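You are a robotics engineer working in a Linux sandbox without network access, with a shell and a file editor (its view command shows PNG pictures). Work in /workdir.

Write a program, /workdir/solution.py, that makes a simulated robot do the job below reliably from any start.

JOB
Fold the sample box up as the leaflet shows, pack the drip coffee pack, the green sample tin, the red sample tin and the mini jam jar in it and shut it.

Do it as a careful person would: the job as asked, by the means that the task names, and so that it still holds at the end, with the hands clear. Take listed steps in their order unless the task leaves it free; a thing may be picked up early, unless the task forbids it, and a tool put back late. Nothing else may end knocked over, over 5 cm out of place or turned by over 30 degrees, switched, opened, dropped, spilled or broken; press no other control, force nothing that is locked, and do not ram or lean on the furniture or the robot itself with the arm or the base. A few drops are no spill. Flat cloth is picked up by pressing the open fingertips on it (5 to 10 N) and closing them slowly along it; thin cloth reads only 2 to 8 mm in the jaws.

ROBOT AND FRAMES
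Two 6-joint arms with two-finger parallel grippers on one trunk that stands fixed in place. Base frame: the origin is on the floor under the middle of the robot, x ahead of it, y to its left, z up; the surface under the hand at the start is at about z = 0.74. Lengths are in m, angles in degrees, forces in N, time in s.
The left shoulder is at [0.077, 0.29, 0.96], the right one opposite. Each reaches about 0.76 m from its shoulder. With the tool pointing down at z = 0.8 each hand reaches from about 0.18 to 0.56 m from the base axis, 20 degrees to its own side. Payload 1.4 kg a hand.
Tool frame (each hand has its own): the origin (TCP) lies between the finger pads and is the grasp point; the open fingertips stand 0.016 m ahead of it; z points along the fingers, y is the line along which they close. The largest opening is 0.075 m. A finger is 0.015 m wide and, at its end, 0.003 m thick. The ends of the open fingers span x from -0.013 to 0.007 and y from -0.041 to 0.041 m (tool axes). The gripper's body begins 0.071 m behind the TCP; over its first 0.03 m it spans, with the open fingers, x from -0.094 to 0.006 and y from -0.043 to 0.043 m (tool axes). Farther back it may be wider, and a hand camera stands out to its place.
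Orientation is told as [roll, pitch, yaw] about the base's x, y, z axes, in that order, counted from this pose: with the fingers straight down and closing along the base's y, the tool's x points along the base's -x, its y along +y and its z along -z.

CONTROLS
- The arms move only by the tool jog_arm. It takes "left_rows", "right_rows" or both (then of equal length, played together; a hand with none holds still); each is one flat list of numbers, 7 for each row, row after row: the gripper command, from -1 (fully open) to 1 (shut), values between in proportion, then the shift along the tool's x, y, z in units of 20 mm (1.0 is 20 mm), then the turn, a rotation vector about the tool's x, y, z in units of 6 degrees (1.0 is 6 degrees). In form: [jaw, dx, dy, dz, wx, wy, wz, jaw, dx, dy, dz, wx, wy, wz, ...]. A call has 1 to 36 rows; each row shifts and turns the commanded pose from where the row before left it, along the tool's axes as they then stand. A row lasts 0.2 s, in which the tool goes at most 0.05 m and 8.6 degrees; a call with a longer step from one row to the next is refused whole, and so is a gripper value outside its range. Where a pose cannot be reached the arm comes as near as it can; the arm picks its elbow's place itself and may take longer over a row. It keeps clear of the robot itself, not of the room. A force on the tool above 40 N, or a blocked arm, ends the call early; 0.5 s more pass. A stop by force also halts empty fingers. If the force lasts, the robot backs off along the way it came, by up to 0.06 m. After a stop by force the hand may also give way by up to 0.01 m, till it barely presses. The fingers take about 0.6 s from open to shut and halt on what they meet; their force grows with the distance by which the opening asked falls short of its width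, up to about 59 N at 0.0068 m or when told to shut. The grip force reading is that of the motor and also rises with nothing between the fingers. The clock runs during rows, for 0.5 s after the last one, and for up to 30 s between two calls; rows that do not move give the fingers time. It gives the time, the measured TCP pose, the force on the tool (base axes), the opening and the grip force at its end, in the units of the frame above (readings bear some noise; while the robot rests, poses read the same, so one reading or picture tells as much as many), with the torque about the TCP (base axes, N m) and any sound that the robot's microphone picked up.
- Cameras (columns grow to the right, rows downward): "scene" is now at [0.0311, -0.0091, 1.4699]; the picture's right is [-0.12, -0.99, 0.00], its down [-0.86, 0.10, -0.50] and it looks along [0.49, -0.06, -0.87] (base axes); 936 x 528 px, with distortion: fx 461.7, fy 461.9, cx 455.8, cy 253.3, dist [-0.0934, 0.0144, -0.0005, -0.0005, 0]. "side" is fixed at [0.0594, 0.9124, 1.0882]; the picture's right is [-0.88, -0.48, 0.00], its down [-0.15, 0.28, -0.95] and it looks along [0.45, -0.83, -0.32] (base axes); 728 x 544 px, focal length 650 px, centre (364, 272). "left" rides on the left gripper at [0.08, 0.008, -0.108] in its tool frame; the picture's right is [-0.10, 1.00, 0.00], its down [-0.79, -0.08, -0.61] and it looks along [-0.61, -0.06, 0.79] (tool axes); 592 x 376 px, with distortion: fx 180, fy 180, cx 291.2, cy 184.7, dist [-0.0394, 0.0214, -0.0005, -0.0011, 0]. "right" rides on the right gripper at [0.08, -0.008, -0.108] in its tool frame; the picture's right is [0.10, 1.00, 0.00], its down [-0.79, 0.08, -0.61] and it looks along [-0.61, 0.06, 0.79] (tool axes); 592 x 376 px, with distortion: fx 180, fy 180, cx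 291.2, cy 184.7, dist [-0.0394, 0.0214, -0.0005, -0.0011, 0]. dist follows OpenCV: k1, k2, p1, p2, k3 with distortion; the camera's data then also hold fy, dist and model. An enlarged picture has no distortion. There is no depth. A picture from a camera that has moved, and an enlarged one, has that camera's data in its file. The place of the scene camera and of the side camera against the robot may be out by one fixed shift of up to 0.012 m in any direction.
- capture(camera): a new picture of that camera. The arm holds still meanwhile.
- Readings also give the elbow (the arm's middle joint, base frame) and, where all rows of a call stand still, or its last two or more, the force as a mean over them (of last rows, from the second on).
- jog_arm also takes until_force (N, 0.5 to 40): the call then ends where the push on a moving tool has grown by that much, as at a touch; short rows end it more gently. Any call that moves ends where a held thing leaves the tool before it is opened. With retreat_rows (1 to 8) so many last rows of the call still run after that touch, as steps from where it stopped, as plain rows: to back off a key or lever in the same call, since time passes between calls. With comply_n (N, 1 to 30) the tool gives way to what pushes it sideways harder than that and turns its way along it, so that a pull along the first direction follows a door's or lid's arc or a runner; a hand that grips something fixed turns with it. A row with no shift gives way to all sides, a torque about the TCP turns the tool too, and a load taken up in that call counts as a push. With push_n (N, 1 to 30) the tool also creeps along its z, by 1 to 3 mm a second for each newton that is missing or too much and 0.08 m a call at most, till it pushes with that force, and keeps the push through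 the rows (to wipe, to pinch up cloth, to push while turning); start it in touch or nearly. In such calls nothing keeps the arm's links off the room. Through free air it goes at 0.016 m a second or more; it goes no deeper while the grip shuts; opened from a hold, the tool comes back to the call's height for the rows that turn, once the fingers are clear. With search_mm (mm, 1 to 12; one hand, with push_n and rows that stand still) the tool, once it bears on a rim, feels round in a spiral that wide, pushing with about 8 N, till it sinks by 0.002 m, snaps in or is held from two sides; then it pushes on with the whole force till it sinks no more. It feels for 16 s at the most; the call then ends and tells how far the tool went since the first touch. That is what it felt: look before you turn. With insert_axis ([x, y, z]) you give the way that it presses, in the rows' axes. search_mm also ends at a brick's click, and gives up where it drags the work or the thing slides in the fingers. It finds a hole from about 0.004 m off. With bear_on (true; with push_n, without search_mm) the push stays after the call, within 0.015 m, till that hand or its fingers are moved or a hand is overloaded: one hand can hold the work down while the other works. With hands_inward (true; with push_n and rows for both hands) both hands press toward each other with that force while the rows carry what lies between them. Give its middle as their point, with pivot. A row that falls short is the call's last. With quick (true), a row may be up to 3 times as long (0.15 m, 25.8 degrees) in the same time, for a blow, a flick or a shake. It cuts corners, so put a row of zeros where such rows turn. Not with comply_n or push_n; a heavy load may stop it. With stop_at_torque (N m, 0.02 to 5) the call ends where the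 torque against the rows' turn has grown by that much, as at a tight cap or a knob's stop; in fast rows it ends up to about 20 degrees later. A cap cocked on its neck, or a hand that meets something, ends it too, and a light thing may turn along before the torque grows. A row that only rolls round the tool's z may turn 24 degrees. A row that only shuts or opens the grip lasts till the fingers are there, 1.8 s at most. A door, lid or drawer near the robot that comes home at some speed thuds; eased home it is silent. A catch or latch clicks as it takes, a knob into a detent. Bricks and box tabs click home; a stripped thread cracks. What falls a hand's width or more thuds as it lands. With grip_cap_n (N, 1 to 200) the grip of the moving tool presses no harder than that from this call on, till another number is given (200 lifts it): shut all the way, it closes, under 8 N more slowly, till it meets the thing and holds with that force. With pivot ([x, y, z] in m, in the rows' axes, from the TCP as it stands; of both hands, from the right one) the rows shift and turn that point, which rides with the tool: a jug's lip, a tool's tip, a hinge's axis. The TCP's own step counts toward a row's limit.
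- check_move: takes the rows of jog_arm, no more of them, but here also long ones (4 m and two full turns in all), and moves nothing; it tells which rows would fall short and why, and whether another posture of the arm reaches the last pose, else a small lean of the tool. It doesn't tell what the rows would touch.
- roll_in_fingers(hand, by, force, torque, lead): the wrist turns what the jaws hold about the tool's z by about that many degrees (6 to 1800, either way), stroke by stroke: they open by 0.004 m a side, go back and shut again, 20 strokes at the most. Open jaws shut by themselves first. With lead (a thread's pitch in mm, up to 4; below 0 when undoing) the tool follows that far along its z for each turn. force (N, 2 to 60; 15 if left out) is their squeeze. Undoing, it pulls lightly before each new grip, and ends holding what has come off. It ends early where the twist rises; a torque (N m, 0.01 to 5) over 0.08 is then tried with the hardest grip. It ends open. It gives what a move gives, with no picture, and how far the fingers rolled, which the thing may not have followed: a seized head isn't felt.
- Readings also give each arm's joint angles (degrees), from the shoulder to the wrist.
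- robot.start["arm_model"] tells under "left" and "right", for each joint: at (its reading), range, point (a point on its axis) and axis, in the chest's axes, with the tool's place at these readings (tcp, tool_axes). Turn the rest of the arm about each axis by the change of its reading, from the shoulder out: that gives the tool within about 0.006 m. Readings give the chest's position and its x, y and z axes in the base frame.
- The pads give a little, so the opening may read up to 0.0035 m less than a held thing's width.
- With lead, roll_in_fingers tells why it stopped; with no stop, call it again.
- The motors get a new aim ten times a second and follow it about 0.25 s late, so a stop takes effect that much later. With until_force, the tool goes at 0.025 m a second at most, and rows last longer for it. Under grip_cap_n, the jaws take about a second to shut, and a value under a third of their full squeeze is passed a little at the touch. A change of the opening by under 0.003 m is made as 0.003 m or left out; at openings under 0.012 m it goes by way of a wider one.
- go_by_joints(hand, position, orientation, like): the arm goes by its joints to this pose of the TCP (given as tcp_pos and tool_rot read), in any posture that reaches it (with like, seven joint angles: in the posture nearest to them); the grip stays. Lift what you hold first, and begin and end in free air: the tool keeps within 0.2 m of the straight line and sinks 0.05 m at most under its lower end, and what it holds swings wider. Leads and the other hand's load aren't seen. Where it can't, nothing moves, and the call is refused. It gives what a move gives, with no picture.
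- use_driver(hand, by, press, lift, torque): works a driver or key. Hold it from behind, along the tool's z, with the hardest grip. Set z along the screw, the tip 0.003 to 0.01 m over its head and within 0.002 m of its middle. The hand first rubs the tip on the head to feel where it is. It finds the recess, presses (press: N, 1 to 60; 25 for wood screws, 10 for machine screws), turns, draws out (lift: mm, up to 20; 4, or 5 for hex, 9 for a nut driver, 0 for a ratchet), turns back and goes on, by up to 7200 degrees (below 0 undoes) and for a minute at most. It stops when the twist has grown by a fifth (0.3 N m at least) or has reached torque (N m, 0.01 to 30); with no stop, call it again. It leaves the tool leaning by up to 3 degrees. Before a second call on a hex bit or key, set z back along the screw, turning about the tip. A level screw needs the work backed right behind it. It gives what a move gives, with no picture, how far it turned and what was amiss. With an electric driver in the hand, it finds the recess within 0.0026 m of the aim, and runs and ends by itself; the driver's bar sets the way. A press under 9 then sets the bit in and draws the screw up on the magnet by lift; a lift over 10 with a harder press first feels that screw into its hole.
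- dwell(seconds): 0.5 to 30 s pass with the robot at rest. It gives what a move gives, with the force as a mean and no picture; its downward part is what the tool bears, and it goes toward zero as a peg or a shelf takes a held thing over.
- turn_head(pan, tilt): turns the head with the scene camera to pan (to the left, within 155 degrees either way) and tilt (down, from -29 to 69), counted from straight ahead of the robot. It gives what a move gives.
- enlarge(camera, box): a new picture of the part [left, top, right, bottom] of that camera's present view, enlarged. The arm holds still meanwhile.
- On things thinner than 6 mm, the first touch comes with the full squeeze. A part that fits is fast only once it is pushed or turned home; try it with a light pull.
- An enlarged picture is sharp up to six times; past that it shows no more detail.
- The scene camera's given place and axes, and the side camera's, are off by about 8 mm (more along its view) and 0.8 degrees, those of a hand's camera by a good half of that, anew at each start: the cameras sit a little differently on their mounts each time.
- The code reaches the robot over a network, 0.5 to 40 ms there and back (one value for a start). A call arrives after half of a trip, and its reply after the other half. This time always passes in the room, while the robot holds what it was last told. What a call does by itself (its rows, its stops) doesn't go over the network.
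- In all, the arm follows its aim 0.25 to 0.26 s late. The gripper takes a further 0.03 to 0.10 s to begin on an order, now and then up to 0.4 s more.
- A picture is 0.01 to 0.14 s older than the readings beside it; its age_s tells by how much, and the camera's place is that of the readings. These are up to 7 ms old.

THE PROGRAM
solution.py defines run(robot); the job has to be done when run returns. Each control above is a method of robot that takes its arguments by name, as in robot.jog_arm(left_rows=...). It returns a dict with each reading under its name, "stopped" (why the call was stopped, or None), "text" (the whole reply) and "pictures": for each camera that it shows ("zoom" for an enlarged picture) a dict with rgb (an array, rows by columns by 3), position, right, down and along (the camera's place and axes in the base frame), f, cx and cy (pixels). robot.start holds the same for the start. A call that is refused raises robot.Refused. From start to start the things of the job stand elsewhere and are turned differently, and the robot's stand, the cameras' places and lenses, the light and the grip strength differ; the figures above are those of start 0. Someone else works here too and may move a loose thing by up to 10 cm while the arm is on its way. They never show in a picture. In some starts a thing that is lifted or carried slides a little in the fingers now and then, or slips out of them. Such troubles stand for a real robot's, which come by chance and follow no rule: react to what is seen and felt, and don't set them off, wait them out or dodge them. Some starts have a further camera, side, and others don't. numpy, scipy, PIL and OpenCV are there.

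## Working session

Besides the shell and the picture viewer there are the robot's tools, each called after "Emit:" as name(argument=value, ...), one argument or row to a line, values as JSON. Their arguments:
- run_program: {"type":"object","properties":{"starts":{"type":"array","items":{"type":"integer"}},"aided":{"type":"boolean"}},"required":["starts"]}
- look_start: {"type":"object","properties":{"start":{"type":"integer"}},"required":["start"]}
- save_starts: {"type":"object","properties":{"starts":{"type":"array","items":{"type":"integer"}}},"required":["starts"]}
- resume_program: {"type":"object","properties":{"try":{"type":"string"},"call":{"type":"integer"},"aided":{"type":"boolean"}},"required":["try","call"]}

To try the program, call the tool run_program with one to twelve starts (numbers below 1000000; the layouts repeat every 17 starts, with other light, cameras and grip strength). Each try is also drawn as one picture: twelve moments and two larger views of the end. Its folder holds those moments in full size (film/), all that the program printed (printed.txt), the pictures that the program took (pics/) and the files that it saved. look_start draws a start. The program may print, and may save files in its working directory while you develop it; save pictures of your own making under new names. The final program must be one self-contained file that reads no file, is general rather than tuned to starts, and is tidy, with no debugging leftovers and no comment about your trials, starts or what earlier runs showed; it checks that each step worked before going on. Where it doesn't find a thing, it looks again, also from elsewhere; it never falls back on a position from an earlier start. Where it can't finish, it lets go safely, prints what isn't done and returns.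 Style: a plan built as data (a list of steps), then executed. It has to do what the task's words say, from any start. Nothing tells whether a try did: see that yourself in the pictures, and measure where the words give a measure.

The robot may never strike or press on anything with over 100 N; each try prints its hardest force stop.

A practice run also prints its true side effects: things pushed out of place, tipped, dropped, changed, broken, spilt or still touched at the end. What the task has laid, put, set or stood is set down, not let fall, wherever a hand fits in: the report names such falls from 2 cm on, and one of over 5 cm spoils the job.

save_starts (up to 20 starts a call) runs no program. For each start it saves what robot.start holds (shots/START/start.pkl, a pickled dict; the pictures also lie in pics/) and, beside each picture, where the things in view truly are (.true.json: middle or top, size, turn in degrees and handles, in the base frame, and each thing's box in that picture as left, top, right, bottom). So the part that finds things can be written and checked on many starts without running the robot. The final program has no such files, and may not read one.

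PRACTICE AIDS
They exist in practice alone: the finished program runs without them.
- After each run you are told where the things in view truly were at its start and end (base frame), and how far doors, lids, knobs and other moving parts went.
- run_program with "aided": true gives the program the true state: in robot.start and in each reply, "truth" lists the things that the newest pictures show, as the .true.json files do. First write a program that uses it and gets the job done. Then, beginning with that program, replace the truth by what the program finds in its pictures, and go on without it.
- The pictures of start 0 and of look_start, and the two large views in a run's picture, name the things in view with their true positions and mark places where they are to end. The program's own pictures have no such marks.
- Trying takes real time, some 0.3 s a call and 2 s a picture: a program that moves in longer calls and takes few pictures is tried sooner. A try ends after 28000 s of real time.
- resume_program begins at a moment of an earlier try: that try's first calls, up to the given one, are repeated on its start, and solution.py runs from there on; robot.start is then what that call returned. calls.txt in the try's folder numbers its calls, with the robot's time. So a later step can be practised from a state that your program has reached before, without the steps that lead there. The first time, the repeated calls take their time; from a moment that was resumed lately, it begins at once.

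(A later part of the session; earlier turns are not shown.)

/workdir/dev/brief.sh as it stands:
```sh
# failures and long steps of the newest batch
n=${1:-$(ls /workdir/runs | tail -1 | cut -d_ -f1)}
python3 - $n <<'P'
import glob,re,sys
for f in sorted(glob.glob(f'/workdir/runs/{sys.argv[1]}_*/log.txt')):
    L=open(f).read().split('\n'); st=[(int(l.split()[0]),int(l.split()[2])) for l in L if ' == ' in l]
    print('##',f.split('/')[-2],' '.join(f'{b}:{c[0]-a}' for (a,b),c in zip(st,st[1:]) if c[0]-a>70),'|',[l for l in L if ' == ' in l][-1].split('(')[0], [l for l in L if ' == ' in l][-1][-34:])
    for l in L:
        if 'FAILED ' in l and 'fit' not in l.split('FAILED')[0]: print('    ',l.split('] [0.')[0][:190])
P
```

Emit:
run_program(
  starts=[19,42,49,34,40,43,44,47,48,50,53,59],
  aided=true,
)

```text
start 19: the program ran to its end; ended at 1847 s after 1406 calls; force stops 3, the hardest at 40 N; side effects: sb green is still touched; picture: runs/145_start19/film.png
truly, at the start (base frame, m): sample box middle [0.479, 0.123, 0.741], turned -27.0 degrees; drip coffee pack middle [0.489, -0.297, 0.754], turned 61.0 degrees; sample box inside top [0.48, 0.124, 0.743], turned -27.0 degrees; sample tin middle [0.624, -0.115, 0.754], turned -159.0 degrees; sample tin middle [0.361, -0.121, 0.754], turned 11.0 degrees; mini jam jar middle [0.397, -0.198, 0.757], turned 133.0 degrees; sample box left front ear middle [0.332, 0.081, 0.741], turned to -0.0 degrees (shut 90.0, open 0.0); sample box inner wall middle [0.405, -0.02, 0.741], turned to -0.0 degrees (shut 90.0, open 0.0); sample box wall top middle [0.418, 0.005, 0.741], turned to -0.0 degrees (shut 90.0, open 0.0); sample box front wall middle [0.431, 0.03, 0.741], turned to -0.0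 degrees (shut 90.0, open 0.0); sample box left side middle [0.38, 0.174, 0.741], turned to 0.0 degrees (shut 90.0, open 0.0); sample box right front ear middle [0.53, -0.022, 0.741], turned to -0.0 degrees (shut 90.0, open 0.0); sample box left back ear middle [0.428, 0.266, 0.741], turned to 0.0 degrees (shut 90.0, open 0.0); sample box right side middle [0.579, 0.071, 0.741], turned to 0.0 degrees (shut 90.0, open 0.0); sample box back wall middle [0.527, 0.215, 0.741], turned to -0.0 degrees (shut 90.0, open 0.0)
truly, at the end (base frame, m): sample box middle [0.377, 0.075, 0.741], turned -7.0 degrees; drip coffee pack middle [0.355, 0.11, 0.757], turned -6.0 degrees; sample box inside top [0.377, 0.076, 0.743], turned -7.0 degrees; sample tin middle [0.34, 0.056, 0.757], turned -149.0 degrees; sample tin middle [0.411, 0.044, 0.757], turned 35.0 degrees; mini jam jar middle [0.426, 0.107, 0.76], turned -172.0 degrees; sample box left front ear middle [0.31, 0.006, 0.767], turned to 89.6 degrees (shut 90.0, open 0.0); sample box inner wall middle [0.368, 0.003, 0.768], turned to 97.9 degrees (shut 90.0, open 0.0); sample box wall top middle [0.367, -0.001, 0.792], turned to 81.2 degrees (shut 90.0, open 0.0); sample box front wall middle [0.367, -0.004, 0.767], turned to 89.5 degrees (shut 90.0, open 0.0); sample box left side middle [0.29, 0.085, 0.767], turned to 88.8 degrees (shut 90.0, open 0.0); sample box right front ear middle [0.424, -0.008, 0.767], turned to 89.6 degrees (shut 90.0, open 0.0); sample box left back ear middle [0.327, 0.156, 0.767], turned to 92.9 degrees (shut 90.0, open 0.0); sample box lid flap middle [0.41, 0.347, 0.82], turned to 50.7 degrees (shut 90.0, open 0.0); sample box right side middle [0.463, 0.064, 0.767], turned to 89.1 degrees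 (shut 90.0, open 0.0); sample box right back ear middle [0.444, 0.141, 0.767], turned to 93.5 degrees (shut 90.0, open 0.0)
truly, parts that move: sample box left front ear turns from 90 (shut) to 0 (open) degrees: -0 at the start, -1.9 to 129.3 on the way, 89.6 at the end; sample box inner wall turns from 90 (shut) to 0 (open) degrees: -0 at the start, -0 to 110.8 on the way, 97.9 at the end; sample box wall top turns from 90 (shut) to 0 (open) degrees: -0 at the start, -0.2 to 97.3 on the way, 81.2 at the end; sample box front wall turns from 90 (shut) to 0 (open) degrees: -0 at the start, -2 to 93.1 on the way, 89.5 at the end; sample box left side turns from 90 (shut) to 0 (open) degrees: 0 at the start, -0.1 to 135.3 on the way, 88.8 at the end; sample box right front ear turns from 90 (shut) to 0 (open) degrees: -0 at the start, -1.3 to 128.8 on the way, 89.6 at the end; sample box left back ear turns from 90 (shut) to 0 (open) degrees: 0 at the start, -1.9 to 161.2 on the way, 92.9 at the end; sample box right side turns from 90 (shut) to 0 (open) degrees: 0 at the start, 0 to 118.5 on the way, 89.1 at the end

start 42: the program ran to its end; ended at 1063 s after 815 calls; force stops 1, the hardest at 40 N; side effects: none; picture: runs/145_start42/film.png
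truly, at the start (base frame, m): sample box middle [0.483, 0.067, 0.741], turned 38.0 degrees; drip coffee pack middle [0.274, -0.02, 0.754], turned 20.0 degrees; sample box inside top [0.482, 0.069, 0.743], turned 38.0 degrees; sample tin middle [0.453, -0.224, 0.754], turned -139.0 degrees; sample tin middle [0.378, -0.144, 0.754], turned -90.0 degrees; mini jam jar middle [0.606, -0.135, 0.757], turned -70.0 degrees; sample box left back ear middle [0.331, 0.08, 0.741], turned to 0.0 degrees (shut 90.0, open 0.0); sample box left lid wing middle [0.276, 0.168, 0.741], turned to 0.0 degrees (shut 90.0, open 0.0); sample box left front ear middle [0.46, -0.084, 0.741], turned to -0.0 degrees (shut 90.0, open 0.0); sample box back wall middle [0.419, 0.15, 0.741], turned to -0.0 degrees (shut 90.0, open 0.0); sample box lid middle [0.358, 0.228, 0.741], turned to 0.0 degrees (shut 90.0, open 0.0); sample box left side middle [0.395, -0.001, 0.741], turned to 0.0 degrees (shut 90.0, open 0.0); sample box lid flap middle [0.299, 0.302, 0.741], turned to 0.0 degrees (shut 90.0, open 0.0); sample box right lid wing middle [0.435, 0.292, 0.741], turned to 0.0 degrees (shut 90.0, open 0.0); sample box right back ear middle [0.507, 0.218, 0.741], turned to 0.0 degrees (shut 90.0, open 0.0); sample box front wall middle [0.547, -0.015, 0.741], turned to -0.0 degrees (shut 90.0, open 0.0)
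truly, at the end (base frame, m): sample box middle [0.375, 0.058, 0.741], turned -14.0 degrees; drip coffee pack middle [0.35, 0.094, 0.757], turned -14.0 degrees; sample box inside top [0.375, 0.06, 0.743], turned -14.0 degrees; sample tin middle [0.333, 0.039, 0.758], turned -95.0 degrees; sample tin middle [0.4, 0.025, 0.758], turned -74.0 degrees; mini jam jar middle [0.421, 0.077, 0.76], turned 21.0 degrees; sample box left back ear middle [0.336, 0.145, 0.767], turned to 92.3 degrees (shut 90.0, open 0.0); sample box back wall middle [0.394, 0.135, 0.767], turned to 89.1 degrees (shut 90.0, open 0.0); sample box left lid wing middle [0.295, 0.081, 0.77], turned to 87.9 degrees (shut 90.0, open 0.0); sample box left side middle [0.291, 0.079, 0.767], turned to 89.5 degrees (shut 90.0, open 0.0)
truly, parts that move: sample box left back ear turns from 90 (shut) to 0 (open) degrees: 0 at the start, -1.4 to 159.3 on the way, 92.3 at the end; sample box left lid wing turns from 90 (shut) to 0 (open) degrees: 0 at the start, 0 to 144 on the way, 87.9 at the end; sample box left front ear turns from 90 (shut) to 0 (open) degrees: -0 at the start, -1.4 to 133.1 on the way, 89.6 at the end; sample box back wall turns from 90 (shut) to 0 (open) degrees: -0 at the start, -0.2 to 90.6 on the way, 89.1 at the end; sample box lid turns from 90 (shut) to 0 (open) degrees: 0 at the start, -0.2 to 92.8 on the way, 92.8 at the end; sample box left side turns from 90 (shut) to 0 (open) degrees: 0 at the start, 0 to 135 on the way, 89.5 at the end; sample box lid flap turns from 90 (shut) to 0 (open) degrees: 0 at the start, 0 to 114.4 on the way, 87.2 at the end; sample box right lid wing turns from 90 (shut) to 0 (open) degrees: 0 at the start, 0 to 152.8 on the way, 89.5 at the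 end

start 49: the program ran to its end; ended at 942 s after 716 calls; force stops 0; side effects: none; picture: runs/145_start49/film.png
truly, at the start (base frame, m): sample box middle [0.383, 0.217, 0.741], turned 26.0 degrees; drip coffee pack middle [0.446, -0.053, 0.754], turned 31.0 degrees; sample box inside top [0.383, 0.219, 0.743], turned 26.0 degrees; sample tin middle [0.546, 0.001, 0.754], turned 141.0 degrees; sample tin middle [0.648, -0.125, 0.754], turned 108.0 degrees; mini jam jar middle [0.359, -0.162, 0.757], turned -145.0 degrees; sample box left side middle [0.283, 0.168, 0.741], turned to 0.0 degrees (shut 90.0, open 0.0); sample box left back ear middle [0.238, 0.262, 0.741], turned to 0.0 degrees (shut 90.0, open 0.0); sample box left front ear middle [0.329, 0.074, 0.741], turned to -0.0 degrees (shut 90.0, open 0.0); sample box back wall middle [0.338, 0.311, 0.741], turned to -0.0 degrees (shut 90.0, open 0.0); sample box front wall middle [0.429, 0.123, 0.741], turned to -0.0 degrees (shut 90.0, open 0.0); sample box wall top middle [0.441, 0.098, 0.741], turned to -0.0 degrees (shut 90.0, open 0.0); sample box inner wall middle [0.453, 0.073, 0.741], turned to -0.0 degrees (shut 90.0, open 0.0); sample box left lid wing middle [0.202, 0.359, 0.741], turned to 0.0 degrees (shut 90.0, open 0.0); sample box lid middle [0.295, 0.4, 0.741], turned to -0.0 degrees (shut 90.0, open 0.0); sample box right side middle [0.484, 0.266, 0.741], turned to -0.0 degrees (shut 90.0, open 0.0)
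truly, at the end (base frame, m): sample box middle [0.381, 0.065, 0.741], turned -11.0 degrees; drip coffee pack middle [0.354, 0.101, 0.757], turned -11.0 degrees; sample box inside top [0.381, 0.066, 0.743], turned -11.0 degrees; sample tin middle [0.343, 0.05, 0.758], turned 130.0 degrees; sample tin middle [0.41, 0.033, 0.758], turned 142.0 degrees; mini jam jar middle [0.429, 0.093, 0.76], turned -115.0 degrees; sample box left back ear middle [0.337, 0.15, 0.767], turned to 90.1 degrees (shut 90.0, open 0.0); sample box back wall middle [0.396, 0.143, 0.767], turned to 88.0 degrees (shut 90.0, open 0.0); sample box left lid wing middle [0.301, 0.084, 0.769], turned to 89.7 degrees (shut 90.0, open 0.0); sample box left side middle [0.296, 0.08, 0.767], turned to 89.7 degrees (shut 90.0, open 0.0); sample box right back ear middle [0.453, 0.128, 0.767], turned to 90.0 degrees (shut 90.0, open 0.0); sample box lid middle [0.382, 0.071, 0.788], turned to 94.6 degrees (shut 90.0, open 0.0)
truly, parts that move: sample box left side turns from 90 (shut) to 0 (open) degrees: 0 at the start, 0 to 135.2 on the way, 89.7 at the end; sample box left back ear turns from 90 (shut) to 0 (open) degrees: 0 at the start, -1.8 to 163.3 on the way, 90.1 at the end; sample box left front ear turns from 90 (shut) to 0 (open) degrees: -0 at the start, -1.8 to 128.4 on the way, 89.6 at the end; sample box back wall turns from 90 (shut) to 0 (open) degrees: -0 at the start, -1.3 to 90.7 on the way, 88 at the end; sample box front wall turns from 90 (shut) to 0 (open) degrees: -0 at the start, -2 to 91.6 on the way, 89.5 at the end; sample box wall top turns from 90 (shut) to 0 (open) degrees: -0 at the start, -0.1 to 98 on the way, 80.5 at the end; sample box inner wall turns from 90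 (shut) to 0 (open) degrees: -0 at the start, -1.3 to 111 on the way, 98.7 at the end; sample box left lid wing turns from 90 (shut) to 0 (open) degrees: 0 at the start, 0 to 152.3 on the way, 89.7 at the end

start 34: the program ran to its end; ended at 993 s after 746 calls; force stops 0; side effects: none; picture: runs/145_start34/film.png
truly, at the start (base frame, m): sample box middle [0.388, 0.19, 0.741], turned 11.0 degrees; drip coffee pack middle [0.442, -0.24, 0.754], turned 178.0 degrees; sample box inside top [0.388, 0.192, 0.743], turned 11.0 degrees; sample tin middle [0.529, -0.028, 0.754], turned 130.0 degrees; sample tin middle [0.666, -0.145, 0.754], turned -112.0 degrees; mini jam jar middle [0.455, -0.121, 0.757], turned -110.0 degrees; sample box left side middle [0.279, 0.17, 0.741], turned to 0.0 degrees (shut 90.0, open 0.0); sample box front wall middle [0.408, 0.088, 0.741], turned to -0.0 degrees (shut 90.0, open 0.0); sample box back wall middle [0.369, 0.293, 0.741], turned to -0.0 degrees (shut 90.0, open 0.0); sample box left front ear middle [0.298, 0.067, 0.741], turned to -0.0 degrees (shut 90.0, open 0.0); sample box left back ear middle [0.26, 0.272, 0.741], turned to 0.0 degrees (shut 90.0, open 0.0); sample box wall top middle [0.413, 0.06, 0.741], turned to -0.0 degrees (shut 90.0, open 0.0); sample box right side middle [0.498, 0.211, 0.741], turned to 0.0 degrees (shut 90.0, open 0.0); sample box inner wall middle [0.418, 0.033, 0.741], turned to 0.0 degrees (shut 90.0, open 0.0); sample box right front ear middle [0.517, 0.108, 0.741], turned to -0.0 degrees (shut 90.0, open 0.0); sample box right back ear middle [0.479, 0.313, 0.741], turned to 0.0 degrees (shut 90.0, open 0.0)
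truly, at the end (base frame, m): sample box middle [0.365, 0.047, 0.741], turned -17.0 degrees; drip coffee pack middle [0.343, 0.088, 0.757], turned 162.0 degrees; sample box inside top [0.366, 0.049, 0.743], turned -17.0 degrees; sample tin middle [0.324, 0.033, 0.758], turned 173.0 degrees; sample tin middle [0.389, 0.013, 0.758], turned -69.0 degrees; mini jam jar middle [0.411, 0.064, 0.76], turned -66.0 degrees; sample box left back ear middle [0.332, 0.136, 0.767], turned to 91.0 degrees (shut 90.0, open 0.0); sample box back wall middle [0.389, 0.123, 0.767], turned to 87.7 degrees (shut 90.0, open 0.0); sample box left lid wing middle [0.288, 0.076, 0.771], turned to 87.9 degrees (shut 90.0, open 0.0); sample box left side middle [0.283, 0.073, 0.767], turned to 89.5 degrees (shut 90.0, open 0.0)
truly, parts that move: sample box left side turns from 90 (shut) to 0 (open) degrees: 0 at the start, 0 to 135.9 on the way, 89.5 at the end; sample box front wall turns from 90 (shut) to 0 (open) degrees: -0 at the start, -1.4 to 92.1 on the way, 89.6 at the end; sample box back wall turns from 90 (shut) to 0 (open) degrees: -0 at the start, -0.3 to 90.7 on the way, 87.7 at the end; sample box left front ear turns from 90 (shut) to 0 (open) degrees: -0 at the start, -2.8 to 129.4 on the way, 89.6 at the end; sample box left back ear turns from 90 (shut) to 0 (open) degrees: 0 at the start, -2.8 to 161.3 on the way, 91 at the end; sample box wall top turns from 90 (shut) to 0 (open) degrees: -0 at the start, -0.2 to 98.1 on the way, 80.5 at the end; sample box right side turns from 90 (shut) to 0 (open) degrees: 0 at the start, 0 to 138.1 on the way, 89.6 at the end; sample box inner wall turns from 90 (shut) to 0 (open) degrees: 0 at the start, -1.4 to 110.7 on the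 way, 99.7 at the end

start 40: the program ran to its end; ended at 1016 s after 778 calls; force stops 0; side effects: none; picture: runs/145_start40/film.png
truly, at the start (base frame, m): sample box middle [0.422, 0.237, 0.741], turned 14.0 degrees; drip coffee pack middle [0.328, -0.214, 0.754], turned -99.0 degrees; sample box inside top [0.422, 0.238, 0.743], turned 14.0 degrees; sample tin middle [0.421, -0.146, 0.754], turned 11.0 degrees; sample tin middle [0.265, -0.031, 0.754], turned 13.0 degrees; mini jam jar middle [0.555, 0.018, 0.757], turned 12.0 degrees; sample box left side middle [0.314, 0.21, 0.741], turned to 0.0 degrees (shut 90.0, open 0.0); sample box left front ear middle [0.339, 0.108, 0.741], turned to -0.0 degrees (shut 90.0, open 0.0); sample box front wall middle [0.447, 0.135, 0.741], turned to -0.0 degrees (shut 90.0, open 0.0); sample box wall top middle [0.453, 0.108, 0.741], turned to -0.0 degrees (shut 90.0, open 0.0); sample box left back ear middle [0.29, 0.311, 0.741], turned to 0.0 degrees (shut 90.0, open 0.0); sample box inner wall middle [0.46, 0.081, 0.741], turned to -0.0 degrees (shut 90.0, open 0.0); sample box back wall middle [0.398, 0.338, 0.741], turned to -0.0 degrees (shut 90.0, open 0.0); sample box right side middle [0.531, 0.263, 0.741], turned to 0.0 degrees (shut 90.0, open 0.0); sample box right front ear middle [0.555, 0.161, 0.741], turned to -0.0 degrees (shut 90.0, open 0.0); sample box right back ear middle [0.506, 0.364, 0.741], turned to 0.0 degrees (shut 90.0, open 0.0)
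truly, at the end (base frame, m): sample box middle [0.382, 0.065, 0.741], turned -15.0 degrees; drip coffee pack middle [0.36, 0.103, 0.757], turned 165.0 degrees; sample box inside top [0.383, 0.066, 0.743], turned -15.0 degrees; sample tin middle [0.339, 0.044, 0.758], turned 41.0 degrees; sample tin middle [0.412, 0.032, 0.758], turned 11.0 degrees; mini jam jar middle [0.428, 0.081, 0.76], turned 56.0 degrees; sample box left back ear middle [0.344, 0.151, 0.767], turned to 94.0 degrees (shut 90.0, open 0.0); sample box back wall middle [0.403, 0.141, 0.767], turned to 89.6 degrees (shut 90.0, open 0.0); sample box left lid wing middle [0.303, 0.089, 0.769], turned to 87.9 degrees (shut 90.0, open 0.0); sample box left side middle [0.298, 0.087, 0.767], turned to 89.7 degrees (shut 90.0, open 0.0)
truly, parts that move: sample box left side turns from 90 (shut) to 0 (open) degrees: 0 at the start, 0 to 135.3 on the way, 89.7 at the end; sample box left front ear turns from 90 (shut) to 0 (open) degrees: -0 at the start, -1.9 to 129.3 on the way, 89.6 at the end; sample box front wall turns from 90 (shut) to 0 (open) degrees: -0 at the start, -0.1 to 92.6 on the way, 89.5 at the end; sample box wall top turns from 90 (shut) to 0 (open) degrees: -0 at the start, -0.1 to 97.3 on the way, 79.7 at the end; sample box left back ear turns from 90 (shut) to 0 (open) degrees: 0 at the start, -1.8 to 162.5 on the way, 94 at the end; sample box inner wall turns from 90 (shut) to 0 (open) degrees: -0 at the start, -0.6 to 110.4 on the way, 99.3 at the end; sample box back wall turns from 90 (shut) to 0 (open) degrees: -0 at the start, -0.4 to 90.7 on the way, 89.6 at the end; sample box right side turns from 90 (shut) to 0 (open) degrees: 0 at the start, 0 to 130.6 on the way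, 89.6 at the end

start 43: the program ran to its end; ended at 1011 s after 767 calls; force stops 0; side effects: none; picture: runs/145_start43/film.png
truly, at the start (base frame, m): sample box middle [0.491, 0.194, 0.741], turned 43.0 degrees; drip coffee pack middle [0.311, -0.097, 0.754], turned 128.0 degrees; sample box inside top [0.49, 0.195, 0.743], turned 43.0 degrees; sample tin middle [0.364, 0.023, 0.754], turned -44.0 degrees; sample tin middle [0.572, -0.14, 0.754], turned 83.0 degrees; mini jam jar middle [0.447, -0.096, 0.757], turned 97.0 degrees; sample box left back ear middle [0.339, 0.193, 0.741], turned to 0.0 degrees (shut 90.0, open 0.0); sample box left side middle [0.41, 0.118, 0.741], turned to -0.0 degrees (shut 90.0, open 0.0); sample box back wall middle [0.42, 0.27, 0.741], turned to -0.0 degrees (shut 90.0, open 0.0); sample box left lid wing middle [0.276, 0.275, 0.741], turned to 0.0 degrees (shut 90.0, open 0.0); sample box left front ear middle [0.482, 0.041, 0.741], turned to -0.0 degrees (shut 90.0, open 0.0); sample box lid middle [0.352, 0.342, 0.741], turned to 0.0 degrees (shut 90.0, open 0.0); sample box front wall middle [0.562, 0.118, 0.741], turned to -0.0 degrees (shut 90.0, open 0.0); sample box right back ear middle [0.501, 0.346, 0.741], turned to 0.0 degrees (shut 90.0, open 0.0); sample box wall top middle [0.582, 0.097, 0.741], turned to -0.0 degrees (shut 90.0, open 0.0); sample box right side middle [0.572, 0.27, 0.741], turned to 0.0 degrees (shut 90.0, open 0.0)
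truly, at the end (base frame, m): sample box middle [0.379, 0.058, 0.741], turned -14.0 degrees; drip coffee pack middle [0.356, 0.1, 0.757], turned 166.0 degrees; sample box inside top [0.379, 0.059, 0.743], turned -14.0 degrees; sample tin middle [0.335, 0.039, 0.758], turned 75.0 degrees; sample tin middle [0.405, 0.025, 0.758], turned 129.0 degrees; mini jam jar middle [0.426, 0.084, 0.76], turned 142.0 degrees; sample box left back ear middle [0.34, 0.144, 0.767], turned to 92.4 degrees (shut 90.0, open 0.0); sample box back wall middle [0.398, 0.135, 0.767], turned to 89.6 degrees (shut 90.0, open 0.0); sample box left lid wing middle [0.299, 0.081, 0.769], turned to 87.9 degrees (shut 90.0, open 0.0); sample box left side middle [0.295, 0.079, 0.767], turned to 89.6 degrees (shut 90.0, open 0.0)
truly, parts that move: sample box left back ear turns from 90 (shut) to 0 (open) degrees: 0 at the start, -3.4 to 159.9 on the way, 92.4 at the end; sample box left side turns from 90 (shut) to 0 (open) degrees: -0 at the start, -0 to 136.2 on the way, 89.6 at the end; sample box back wall turns from 90 (shut) to 0 (open) degrees: -0 at the start, -2.1 to 90.7 on the way, 89.6 at the end; sample box left lid wing turns from 90 (shut) to 0 (open) degrees: 0 at the start, 0 to 146.7 on the way, 87.9 at the end; sample box left front ear turns from 90 (shut) to 0 (open) degrees: -0 at the start, -3.4 to 131 on the way, 89.6 at the end; sample box lid turns from 90 (shut) to 0 (open) degrees: 0 at the start, -0.2 to 92.9 on the way, 92.9 at the end; sample box front wall turns from 90 (shut) to 0 (open) degrees: -0 at the start, -0 to 92.2 on the way, 89.5 at the end; sample box right back ear turns from 90 (shut) to 0 (open) degrees: 0 at the start, 0 to 165.6 on the way, 94.7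 at the end

start 44: the program ran to its end; ended at 980 s after 762 calls; force stops 2, the hardest at 40 N; side effects: none; picture: runs/145_start44/film.png
truly, at the start (base frame, m): sample box middle [0.375, 0.133, 0.741], turned -17.0 degrees; drip coffee pack middle [0.326, -0.266, 0.754], turned -36.0 degrees; sample box inside top [0.375, 0.135, 0.743], turned -17.0 degrees; sample tin middle [0.546, -0.169, 0.754], turned 74.0 degrees; sample tin middle [0.47, -0.285, 0.754], turned 63.0 degrees; mini jam jar middle [0.33, -0.143, 0.757], turned 97.0 degrees; sample box left front ear middle [0.238, 0.065, 0.741], turned to -0.0 degrees (shut 90.0, open 0.0); sample box front wall middle [0.345, 0.033, 0.741], turned to -0.0 degrees (shut 90.0, open 0.0); sample box wall top middle [0.337, 0.006, 0.741], turned to -0.0 degrees (shut 90.0, open 0.0); sample box inner wall middle [0.329, -0.02, 0.741], turned to 0.0 degrees (shut 90.0, open 0.0); sample box left side middle [0.268, 0.165, 0.741], turned to 0.0 degrees (shut 90.0, open 0.0); sample box right front ear middle [0.451, 0.001, 0.741], turned to -0.0 degrees (shut 90.0, open 0.0); sample box left back ear middle [0.298, 0.265, 0.741], turned to 0.0 degrees (shut 90.0, open 0.0); sample box right side middle [0.482, 0.101, 0.741], turned to 0.0 degrees (shut 90.0, open 0.0); sample box back wall middle [0.404, 0.233, 0.741], turned to -0.0 degrees (shut 90.0, open 0.0); sample box right back ear middle [0.511, 0.201, 0.741], turned to 0.0 degrees (shut 90.0, open 0.0)
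truly, at the end (base frame, m): sample box middle [0.382, 0.061, 0.741], turned -13.0 degrees; drip coffee pack middle [0.357, 0.099, 0.757], turned -13.0 degrees; sample box inside top [0.382, 0.063, 0.743], turned -13.0 degrees; sample tin middle [0.341, 0.045, 0.758], turned 76.0 degrees; sample tin middle [0.409, 0.029, 0.758], turned 109.0 degrees; mini jam jar middle [0.431, 0.092, 0.76], turned 144.0 degrees; sample box left back ear middle [0.342, 0.148, 0.767], turned to 89.7 degrees (shut 90.0, open 0.0); sample box back wall middle [0.4, 0.138, 0.767], turned to 89.3 degrees (shut 90.0, open 0.0); sample box left lid wing middle [0.302, 0.083, 0.769], turned to 87.9 degrees (shut 90.0, open 0.0); sample box left side middle [0.297, 0.08, 0.767], turned to 89.5 degrees (shut 90.0, open 0.0)
truly, parts that move: sample box left front ear turns from 90 (shut) to 0 (open) degrees: -0 at the start, -3.8 to 129 on the way, 89.6 at the end; sample box front wall turns from 90 (shut) to 0 (open) degrees: -0 at the start, -0 to 93.4 on the way, 89.5 at the end; sample box wall top turns from 90 (shut) to 0 (open) degrees: -0 at the start, -0.1 to 97.8 on the way, 80 at the end; sample box inner wall turns from 90 (shut) to 0 (open) degrees: 0 at the start, 0 to 109.9 on the way, 99.1 at the end; sample box left side turns from 90 (shut) to 0 (open) degrees: 0 at the start, 0 to 136.6 on the way, 89.5 at the end; sample box right front ear turns from 90 (shut) to 0 (open) degrees: -0 at the start, -0 to 127.4 on the way, 89.6 at the end; sample box left back ear turns from 90 (shut) to 0 (open) degrees: 0 at the start, -3.8 to 163.5 on the way, 89.7 at the end; sample box right side turns from 90 (shut) to 0 (open) degrees: 0 at the start, 0 to 127.6 on the way, 89.3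 at the end

start 47: the program ran to its end; ended at 1022 s after 770 calls; force stops 0; side effects: none; picture: runs/145_start47/film.png
truly, at the start (base frame, m): sample box middle [0.504, 0.278, 0.741], turned 21.0 degrees; drip coffee pack middle [0.328, -0.077, 0.754], turned -89.0 degrees; sample box inside top [0.504, 0.28, 0.743], turned 21.0 degrees; sample tin middle [0.463, -0.03, 0.754], turned 137.0 degrees; sample tin middle [0.31, 0.029, 0.754], turned 178.0 degrees; mini jam jar middle [0.536, 0.051, 0.757], turned 80.0 degrees; sample box left side middle [0.4, 0.238, 0.741], turned to 0.0 degrees (shut 90.0, open 0.0); sample box left back ear middle [0.363, 0.335, 0.741], turned to 0.0 degrees (shut 90.0, open 0.0); sample box left front ear middle [0.438, 0.14, 0.741], turned to -0.0 degrees (shut 90.0, open 0.0); sample box left lid wing middle [0.335, 0.434, 0.741], turned to 0.0 degrees (shut 90.0, open 0.0); sample box back wall middle [0.467, 0.376, 0.741], turned to -0.0 degrees (shut 90.0, open 0.0); sample box front wall middle [0.542, 0.181, 0.741], turned to -0.0 degrees (shut 90.0, open 0.0); sample box wall top middle [0.552, 0.155, 0.741], turned to -0.0 degrees (shut 90.0, open 0.0); sample box lid middle [0.431, 0.468, 0.741], turned to 0.0 degrees (shut 90.0, open 0.0); sample box inner wall middle [0.562, 0.128, 0.741], turned to -0.0 degrees (shut 90.0, open 0.0); sample box right side middle [0.608, 0.319, 0.741], turned to 0.0 degrees (shut 90.0, open 0.0)
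truly, at the end (base frame, m): sample box middle [0.384, 0.048, 0.741], turned -16.0 degrees; drip coffee pack middle [0.363, 0.087, 0.757], turned 163.0 degrees; sample box inside top [0.385, 0.05, 0.743], turned -16.0 degrees; sample tin middle [0.344, 0.034, 0.758], turned 137.0 degrees; sample tin middle [0.41, 0.014, 0.758], turned 163.0 degrees; mini jam jar middle [0.433, 0.074, 0.76], turned 109.0 degrees; sample box left back ear middle [0.348, 0.137, 0.767], turned to 91.0 degrees (shut 90.0, open 0.0); sample box back wall middle [0.406, 0.125, 0.767], turned to 88.5 degrees (shut 90.0, open 0.0); sample box left lid wing middle [0.306, 0.075, 0.77], turned to 87.9 degrees (shut 90.0, open 0.0); sample box left side middle [0.301, 0.072, 0.767], turned to 89.5 degrees (shut 90.0, open 0.0)
truly, parts that move: sample box left side turns from 90 (shut) to 0 (open) degrees: 0 at the start, 0 to 136.4 on the way, 89.5 at the end; sample box left back ear turns from 90 (shut) to 0 (open) degrees: 0 at the start, -3.9 to 159.4 on the way, 91 at the end; sample box left front ear turns from 90 (shut) to 0 (open) degrees: -0 at the start, -3.9 to 128 on the way, 89.6 at the end; sample box left lid wing turns from 90 (shut) to 0 (open) degrees: 0 at the start, 0 to 147.1 on the way, 87.9 at the end; sample box back wall turns from 90 (shut) to 0 (open) degrees: -0 at the start, -0.3 to 90.6 on the way, 88.5 at the end; sample box front wall turns from 90 (shut) to 0 (open) degrees: -0 at the start, -0.9 to 92.1 on the way, 89.6 at the end; sample box wall top turns from 90 (shut) to 0 (open) degrees: -0 at the start, -0.1 to 97.4 on the way, 81.1 at the end; sample box lid turns from 90 (shut) to 0 (open) degrees: 0 at the start, -0.2 to 93.5 on the way, 93.5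 at the end

start 48: the program ran to its end; ended at 1082 s after 806 calls; force stops 2, the hardest at 40 N; side effects: none; picture: runs/145_start48/film.png
truly, at the start (base frame, m): sample box middle [0.337, 0.298, 0.741], turned 21.0 degrees; drip coffee pack middle [0.379, -0.083, 0.754], turned 174.0 degrees; sample box inside top [0.337, 0.3, 0.743], turned 21.0 degrees; sample tin middle [0.479, -0.147, 0.754], turned 91.0 degrees; sample tin middle [0.542, 0.089, 0.754], turned -5.0 degrees; mini jam jar middle [0.287, 0.006, 0.757], turned -12.0 degrees; sample box left side middle [0.233, 0.259, 0.741], turned to 0.0 degrees (shut 90.0, open 0.0); sample box front wall middle [0.374, 0.2, 0.741], turned to -0.0 degrees (shut 90.0, open 0.0); sample box left front ear middle [0.27, 0.161, 0.741], turned to -0.0 degrees (shut 90.0, open 0.0); sample box wall top middle [0.384, 0.174, 0.741], turned to -0.0 degrees (shut 90.0, open 0.0); sample box inner wall middle [0.394, 0.148, 0.741], turned to -0.0 degrees (shut 90.0, open 0.0); sample box back wall middle [0.301, 0.396, 0.741], turned to -0.0 degrees (shut 90.0, open 0.0); sample box left back ear middle [0.196, 0.356, 0.741], turned to 0.0 degrees (shut 90.0, open 0.0); sample box right side middle [0.442, 0.337, 0.741], turned to 0.0 degrees (shut 90.0, open 0.0); sample box right front ear middle [0.479, 0.239, 0.741], turned to -0.0 degrees (shut 90.0, open 0.0); sample box right back ear middle [0.405, 0.434, 0.741], turned to 0.0 degrees (shut 90.0, open 0.0)
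truly, at the end (base frame, m): sample box middle [0.39, 0.065, 0.741], turned -13.0 degrees; drip coffee pack middle [0.365, 0.104, 0.757], turned 166.0 degrees; sample box inside top [0.391, 0.067, 0.743], turned -13.0 degrees; sample tin middle [0.349, 0.046, 0.758], turned 137.0 degrees; sample tin middle [0.418, 0.031, 0.758], turned 14.0 degrees; mini jam jar middle [0.436, 0.091, 0.76], turned 38.0 degrees; sample box left back ear middle [0.35, 0.152, 0.767], turned to 89.4 degrees (shut 90.0, open 0.0); sample box back wall middle [0.408, 0.143, 0.767], turned to 87.7 degrees (shut 90.0, open 0.0); sample box left lid wing middle [0.311, 0.088, 0.769], turned to 88.3 degrees (shut 90.0, open 0.0); sample box left side middle [0.306, 0.085, 0.767], turned to 89.7 degrees (shut 90.0, open 0.0)
truly, parts that move: sample box left side turns from 90 (shut) to 0 (open) degrees: 0 at the start, 0 to 133.5 on the way, 89.7 at the end; sample box front wall turns from 90 (shut) to 0 (open) degrees: -0 at the start, -0.1 to 92.9 on the way, 89.5 at the end; sample box left front ear turns from 90 (shut) to 0 (open) degrees: -0 at the start, -0 to 129 on the way, 89.6 at the end; sample box wall top turns from 90 (shut) to 0 (open) degrees: -0 at the start, -0.1 to 97.9 on the way, 79.9 at the end; sample box inner wall turns from 90 (shut) to 0 (open) degrees: -0 at the start, -1.4 to 111.3 on the way, 99.2 at the end; sample box back wall turns from 90 (shut) to 0 (open) degrees: -0 at the start, -1.1 to 90.7 on the way, 87.7 at the end; sample box left back ear turns from 90 (shut) to 0 (open) degrees: 0 at the start, 0 to 161.7 on the way, 89.4 at the end; sample box right side turns from 90 (shut) to 0 (open) degrees: 0 at the start, 0 to 134.7 on the way, 89.8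 at the end

start 50: the program ran to its end; ended at 1090 s after 835 calls; force stops 3, the hardest at 40 N; side effects: none; picture: runs/145_start50/film.png
truly, at the start (base frame, m): sample box middle [0.33, 0.201, 0.741], turned -4.0 degrees; drip coffee pack middle [0.34, -0.142, 0.754], turned -177.0 degrees; sample box inside top [0.33, 0.202, 0.743], turned -4.0 degrees; sample tin middle [0.522, -0.167, 0.754], turned -86.0 degrees; sample tin middle [0.384, -0.055, 0.754], turned 156.0 degrees; mini jam jar middle [0.549, 0.052, 0.757], turned 116.0 degrees; sample box front wall middle [0.323, 0.097, 0.741], turned to -0.0 degrees (shut 90.0, open 0.0); sample box wall top middle [0.321, 0.068, 0.741], turned to -0.0 degrees (shut 90.0, open 0.0); sample box inner wall middle [0.319, 0.04, 0.741], turned to -0.0 degrees (shut 90.0, open 0.0); sample box left front ear middle [0.211, 0.103, 0.741], turned to -0.0 degrees (shut 90.0, open 0.0); sample box left side middle [0.218, 0.208, 0.741], turned to 0.0 degrees (shut 90.0, open 0.0); sample box right front ear middle [0.434, 0.088, 0.741], turned to -0.0 degrees (shut 90.0, open 0.0); sample box right side middle [0.441, 0.193, 0.741], turned to 0.0 degrees (shut 90.0, open 0.0); sample box back wall middle [0.337, 0.305, 0.741], turned to -0.0 degrees (shut 90.0, open 0.0); sample box left back ear middle [0.225, 0.311, 0.741], turned to 0.0 degrees (shut 90.0, open 0.0); sample box right back ear middle [0.448, 0.297, 0.741], turned to 0.0 degrees (shut 90.0, open 0.0)
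truly, at the end (base frame, m): sample box middle [0.365, 0.062, 0.741], turned -14.0 degrees; drip coffee pack middle [0.339, 0.102, 0.757], turned 165.0 degrees; sample box inside top [0.365, 0.063, 0.743], turned -14.0 degrees; sample tin middle [0.323, 0.043, 0.758], turned -84.0 degrees; sample tin middle [0.39, 0.03, 0.758], turned 173.0 degrees; mini jam jar middle [0.409, 0.084, 0.76], turned 158.0 degrees; sample box left back ear middle [0.326, 0.149, 0.767], turned to 89.6 degrees (shut 90.0, open 0.0); sample box back wall middle [0.384, 0.139, 0.767], turned to 89.7 degrees (shut 90.0, open 0.0); sample box left lid wing middle [0.285, 0.084, 0.769], turned to 88.5 degrees (shut 90.0, open 0.0); sample box left side middle [0.281, 0.082, 0.767], turned to 89.5 degrees (shut 90.0, open 0.0); sample box right back ear middle [0.439, 0.12, 0.767], turned to 92.9 degrees (shut 90.0, open 0.0)
truly, parts that move: sample box front wall turns from 90 (shut) to 0 (open) degrees: -0 at the start, -0 to 92.6 on the way, 89.5 at the end; sample box wall top turns from 90 (shut) to 0 (open) degrees: -0 at the start, -0.2 to 98.1 on the way, 83 at the end; sample box inner wall turns from 90 (shut) to 0 (open) degrees: -0 at the start, -0 to 111.4 on the way, 96.1 at the end; sample box left front ear turns from 90 (shut) to 0 (open) degrees: -0 at the start, -4.3 to 130.8 on the way, 89.6 at the end; sample box left side turns from 90 (shut) to 0 (open) degrees: 0 at the start, 0 to 136.6 on the way, 89.5 at the end; sample box right front ear turns from 90 (shut) to 0 (open) degrees: -0 at the start, -0.8 to 130.9 on the way, 89.6 at the end; sample box right side turns from 90 (shut) to 0 (open) degrees: 0 at the start, 0 to 134.6 on the way, 89.4 at the end; sample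 box back wall turns from 90 (shut) to 0 (open) degrees: -0 at the start, -1.6 to 90.6 on the way, 89.7 at the end

start 53: the program ran to its end; ended at 1268 s after 1001 calls; force stops 0; side effects: none; picture: runs/145_start53/film.png
truly, at the start (base frame, m): sample box middle [0.479, 0.123, 0.741], turned -27.0 degrees; drip coffee pack middle [0.489, -0.297, 0.754], turned 61.0 degrees; sample box inside top [0.48, 0.124, 0.743], turned -27.0 degrees; sample tin middle [0.624, -0.115, 0.754], turned -159.0 degrees; sample tin middle [0.361, -0.121, 0.754], turned 11.0 degrees; mini jam jar middle [0.397, -0.198, 0.757], turned 133.0 degrees; sample box left front ear middle [0.332, 0.081, 0.741], turned to -0.0 degrees (shut 90.0, open 0.0); sample box inner wall middle [0.405, -0.02, 0.741], turned to -0.0 degrees (shut 90.0, open 0.0); sample box wall top middle [0.418, 0.005, 0.741], turned to -0.0 degrees (shut 90.0, open 0.0); sample box left side middle [0.38, 0.174, 0.741], turned to 0.0 degrees (shut 90.0, open 0.0); sample box front wall middle [0.431, 0.03, 0.741], turned to -0.0 degrees (shut 90.0, open 0.0); sample box right front ear middle [0.53, -0.022, 0.741], turned to -0.0 degrees (shut 90.0, open 0.0); sample box left back ear middle [0.428, 0.266, 0.741], turned to 0.0 degrees (shut 90.0, open 0.0); sample box back wall middle [0.527, 0.215, 0.741], turned to -0.0 degrees (shut 90.0, open 0.0); sample box right side middle [0.579, 0.071, 0.741], turned to 0.0 degrees (shut 90.0, open 0.0)
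truly, at the end (base frame, m): sample box middle [0.396, -0.061, 0.741], turned 7.0 degrees; drip coffee pack middle [0.358, -0.034, 0.757], turned 7.0 degrees; sample box inside top [0.396, -0.06, 0.743], turned 7.0 degrees; sample tin middle [0.362, -0.093, 0.758], turned -137.0 degrees; sample tin middle [0.433, -0.082, 0.758], turned 78.0 degrees; mini jam jar middle [0.431, -0.017, 0.76], turned -160.0 degrees; sample box left front ear middle [0.348, -0.144, 0.767], turned to 89.6 degrees (shut 90.0, open 0.0); sample box wall top middle [0.405, -0.137, 0.792], turned to 80.2 degrees (shut 90.0, open 0.0); sample box left side middle [0.309, -0.072, 0.767], turned to 88.7 degrees (shut 90.0, open 0.0); sample box inner wall middle [0.405, -0.133, 0.768], turned to 98.9 degrees (shut 90.0, open 0.0); sample box front wall middle [0.406, -0.14, 0.767], turned to 89.5 degrees (shut 90.0, open 0.0); sample box left lid wing middle [0.299, 0.056, 0.856], turned to 90.7 degrees (shut 90.0, open 0.0); sample box right front ear middle [0.462, -0.13, 0.766], turned to 89.6 degrees (shut 90.0, open 0.0); sample box left back ear middle [0.328, 0.005, 0.767], turned to 93.5 degrees (shut 90.0, open 0.0); sample box right side middle [0.481, -0.051, 0.767], turned to 90.3 degrees (shut 90.0, open 0.0); sample box lid middle [0.378, 0.082, 0.845], turned to 19.4 degrees (shut 90.0, open 0.0)
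truly, parts that move: sample box left front ear turns from 90 (shut) to 0 (open) degrees: -0 at the start, -0.7 to 131.1 on the way, 89.6 at the end; sample box inner wall turns from 90 (shut) to 0 (open) degrees: -0 at the start, -1.8 to 111 on the way, 98.9 at the end; sample box wall top turns from 90 (shut) to 0 (open) degrees: -0 at the start, -0.2 to 98.1 on the way, 80.2 at the end; sample box left side turns from 90 (shut) to 0 (open) degrees: 0 at the start, -0.1 to 134.6 on the way, 88.7 at the end; sample box front wall turns from 90 (shut) to 0 (open) degrees: -0 at the start, -0.1 to 92.8 on the way, 89.5 at the end; sample box right front ear turns from 90 (shut) to 0 (open) degrees: -0 at the start, -0.1 to 133.4 on the way, 89.6 at the end; sample box left back ear turns from 90 (shut) to 0 (open) degrees: 0 at the start, -0.7 to 160.8 on the way, 93.5 at the end; sample box back wall turns from 90 (shut) to 0 (open) degrees: -0 at the start, -0.7 to 90.7 on the way, 46 at the end

start 59: the program ran to its end; ended at 1187 s after 907 calls; force stops 2, the hardest at 40 N; side effects: none; picture: runs/145_start59/film.png
truly, at the start (base frame, m): sample box middle [0.483, 0.067, 0.741], turned 38.0 degrees; drip coffee pack middle [0.274, -0.02, 0.754], turned 20.0 degrees; sample box inside top [0.482, 0.069, 0.743], turned 38.0 degrees; sample tin middle [0.453, -0.224, 0.754], turned -139.0 degrees; sample tin middle [0.378, -0.144, 0.754], turned -90.0 degrees; mini jam jar middle [0.606, -0.135, 0.757], turned -70.0 degrees; sample box left back ear middle [0.331, 0.08, 0.741], turned to 0.0 degrees (shut 90.0, open 0.0); sample box left lid wing middle [0.276, 0.168, 0.741], turned to 0.0 degrees (shut 90.0, open 0.0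); sample box back wall middle [0.419, 0.15, 0.741], turned to -0.0 degrees (shut 90.0, open 0.0); sample box lid middle [0.358, 0.228, 0.741], turned to 0.0 degrees (shut 90.0, open 0.0); sample box left front ear middle [0.46, -0.084, 0.741], turned to -0.0 degrees (shut 90.0, open 0.0); sample box left side middle [0.395, -0.001, 0.741], turned to 0.0 degrees (shut 90.0, open 0.0); sample box lid flap middle [0.299, 0.302, 0.741], turned to 0.0 degrees (shut 90.0, open 0.0); sample box right lid wing middle [0.435, 0.292, 0.741], turned to 0.0 degrees (shut 90.0, open 0.0); sample box right back ear middle [0.507, 0.218, 0.741], turned to 0.0 degrees (shut 90.0, open 0.0); sample box right side middle [0.571, 0.136, 0.741], turned to 0.0 degrees (shut 90.0, open 0.0)
truly, at the end (base frame, m): sample box middle [0.4, 0.052, 0.741], turned -17.0 degrees; drip coffee pack middle [0.377, 0.091, 0.757], turned -17.0 degrees; sample box inside top [0.401, 0.053, 0.743], turned -17.0 degrees; sample tin middle [0.359, 0.039, 0.758], turned -118.0 degrees; sample tin middle [0.422, 0.017, 0.758], turned -63.0 degrees; mini jam jar middle [0.449, 0.076, 0.76], turned -77.0 degrees; sample box left back ear middle [0.366, 0.14, 0.767], turned to 93.1 degrees (shut 90.0, open 0.0); sample box back wall middle [0.424, 0.127, 0.767], turned to 89.8 degrees (shut 90.0, open 0.0); sample box left lid wing middle [0.322, 0.079, 0.769], turned to 87.9 degrees (shut 90.0, open 0.0); sample box left side middle [0.318, 0.078, 0.767], turned to 89.7 degrees (shut 90.0, open 0.0)
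truly, parts that move: sample box left back ear turns from 90 (shut) to 0 (open) degrees: 0 at the start, 0 to 161.8 on the way, 93.1 at the end; sample box left lid wing turns from 90 (shut) to 0 (open) degrees: 0 at the start, 0 to 143.6 on the way, 87.9 at the end; sample box back wall turns from 90 (shut) to 0 (open) degrees: -0 at the start, -1.4 to 90.7 on the way, 89.8 at the end; sample box lid turns from 90 (shut) to 0 (open) degrees: 0 at the start, -0.2 to 92.8 on the way, 92.8 at the end; sample box left front ear turns from 90 (shut) to 0 (open) degrees: -0 at the start, -0 to 131.8 on the way, 89.6 at the end; sample box left side turns from 90 (shut) to 0 (open) degrees: 0 at the start, 0 to 130.8 on the way, 89.7 at the end; sample box lid flap turns from 90 (shut) to 0 (open) degrees: 0 at the start, 0 to 113.1 on the way, 87.4 at the end; sample box right lid wing turns from 90 (shut) to 0 (open) degrees: 0 at the start, 0 to 146.7 on the way, 87.9 at the end
```

```bash
cd /workdir; sh dev/brief.sh
```

```text
## 145_start19 6:192 12:179 16:100 17:254 23:83 23:141 | 1714 == 23 shut the lid  T=81 I=98 Lid=4 Fl=51 LW=92 RW=88]
     1334 FAILED Trouble('the lid does not stay shut') [('shut_lid', 1961)
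     1598 FAILED Trouble('the back wall does not come up') [('shut_lid', 1950), ('crease_back_wall', 1872)
     1846 FAILED Trouble('the back wall does not come up') [('shut_lid', 1950), ('crease_back_wall', 1872)
## 145_start34 4:89 12:110 17:107 23:112 | 993 == 24 end  100 B=88 Lid=94 Fl=85 LW=88 RW=90]
## 145_start40 4:86 12:117 17:124 23:107 | 1016 == 24 end  =99 B=90 Lid=93 Fl=87 LW=88 RW=88]
## 145_start42 4:92 6:72 12:133 17:116 23:109 | 1063 == 24 end  =99 B=89 Lid=93 Fl=87 LW=88 RW=90]
## 145_start43 4:93 12:129 17:119 23:109 | 1011 == 24 end  =98 B=90 Lid=93 Fl=87 LW=88 RW=90]
## 145_start44 12:172 17:132 23:106 | 980 == 24 end  =99 B=89 Lid=93 Fl=87 LW=88 RW=88]
## 145_start47 4:94 6:71 12:114 17:133 23:121 | 1022 == 24 end  =99 B=88 Lid=94 Fl=85 LW=88 RW=88]
## 145_start48 4:94 12:154 17:118 23:111 | 1082 == 24 end  =99 B=88 Lid=95 Fl=85 LW=88 RW=89]
## 145_start49 4:94 12:111 17:71 23:104 | 942 == 24 end  =99 B=88 Lid=95 Fl=85 LW=90 RW=89]
## 145_start50 4:95 12:189 16:78 17:105 23:128 | 1090 == 24 end  =96 B=90 Lid=93 Fl=87 LW=88 RW=91]
## 145_start53 6:124 12:118 17:193 18:87 23:88 | 1240 == 13 lay the lid flat  =99 B=46 Lid=19 Fl=52 LW=91 RW=82]
     1167 FAILED Trouble('the lid does not stay shut') [('shut_lid', 1961)
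     1198 FAILED Trouble('the box is lost from sight') [('lay_lid_flat', 1837), ('look_at_lid', 1822), ('watch', 1032)
     1235 FAILED Trouble('the box is lost from sight') [('lay_lid_flat', 1837), ('look_at_lid', 1822), ('watch', 1032)
     1268 FAILED Trouble('the box is lost from sight') [('lay_lid_flat', 1837), ('look_at_lid', 1822), ('watch', 1032)
## 145_start59 4:97 12:217 17:119 23:108 | 1187 == 24 end  =96 B=90 Lid=93 Fl=87 LW=88 RW=88]
```

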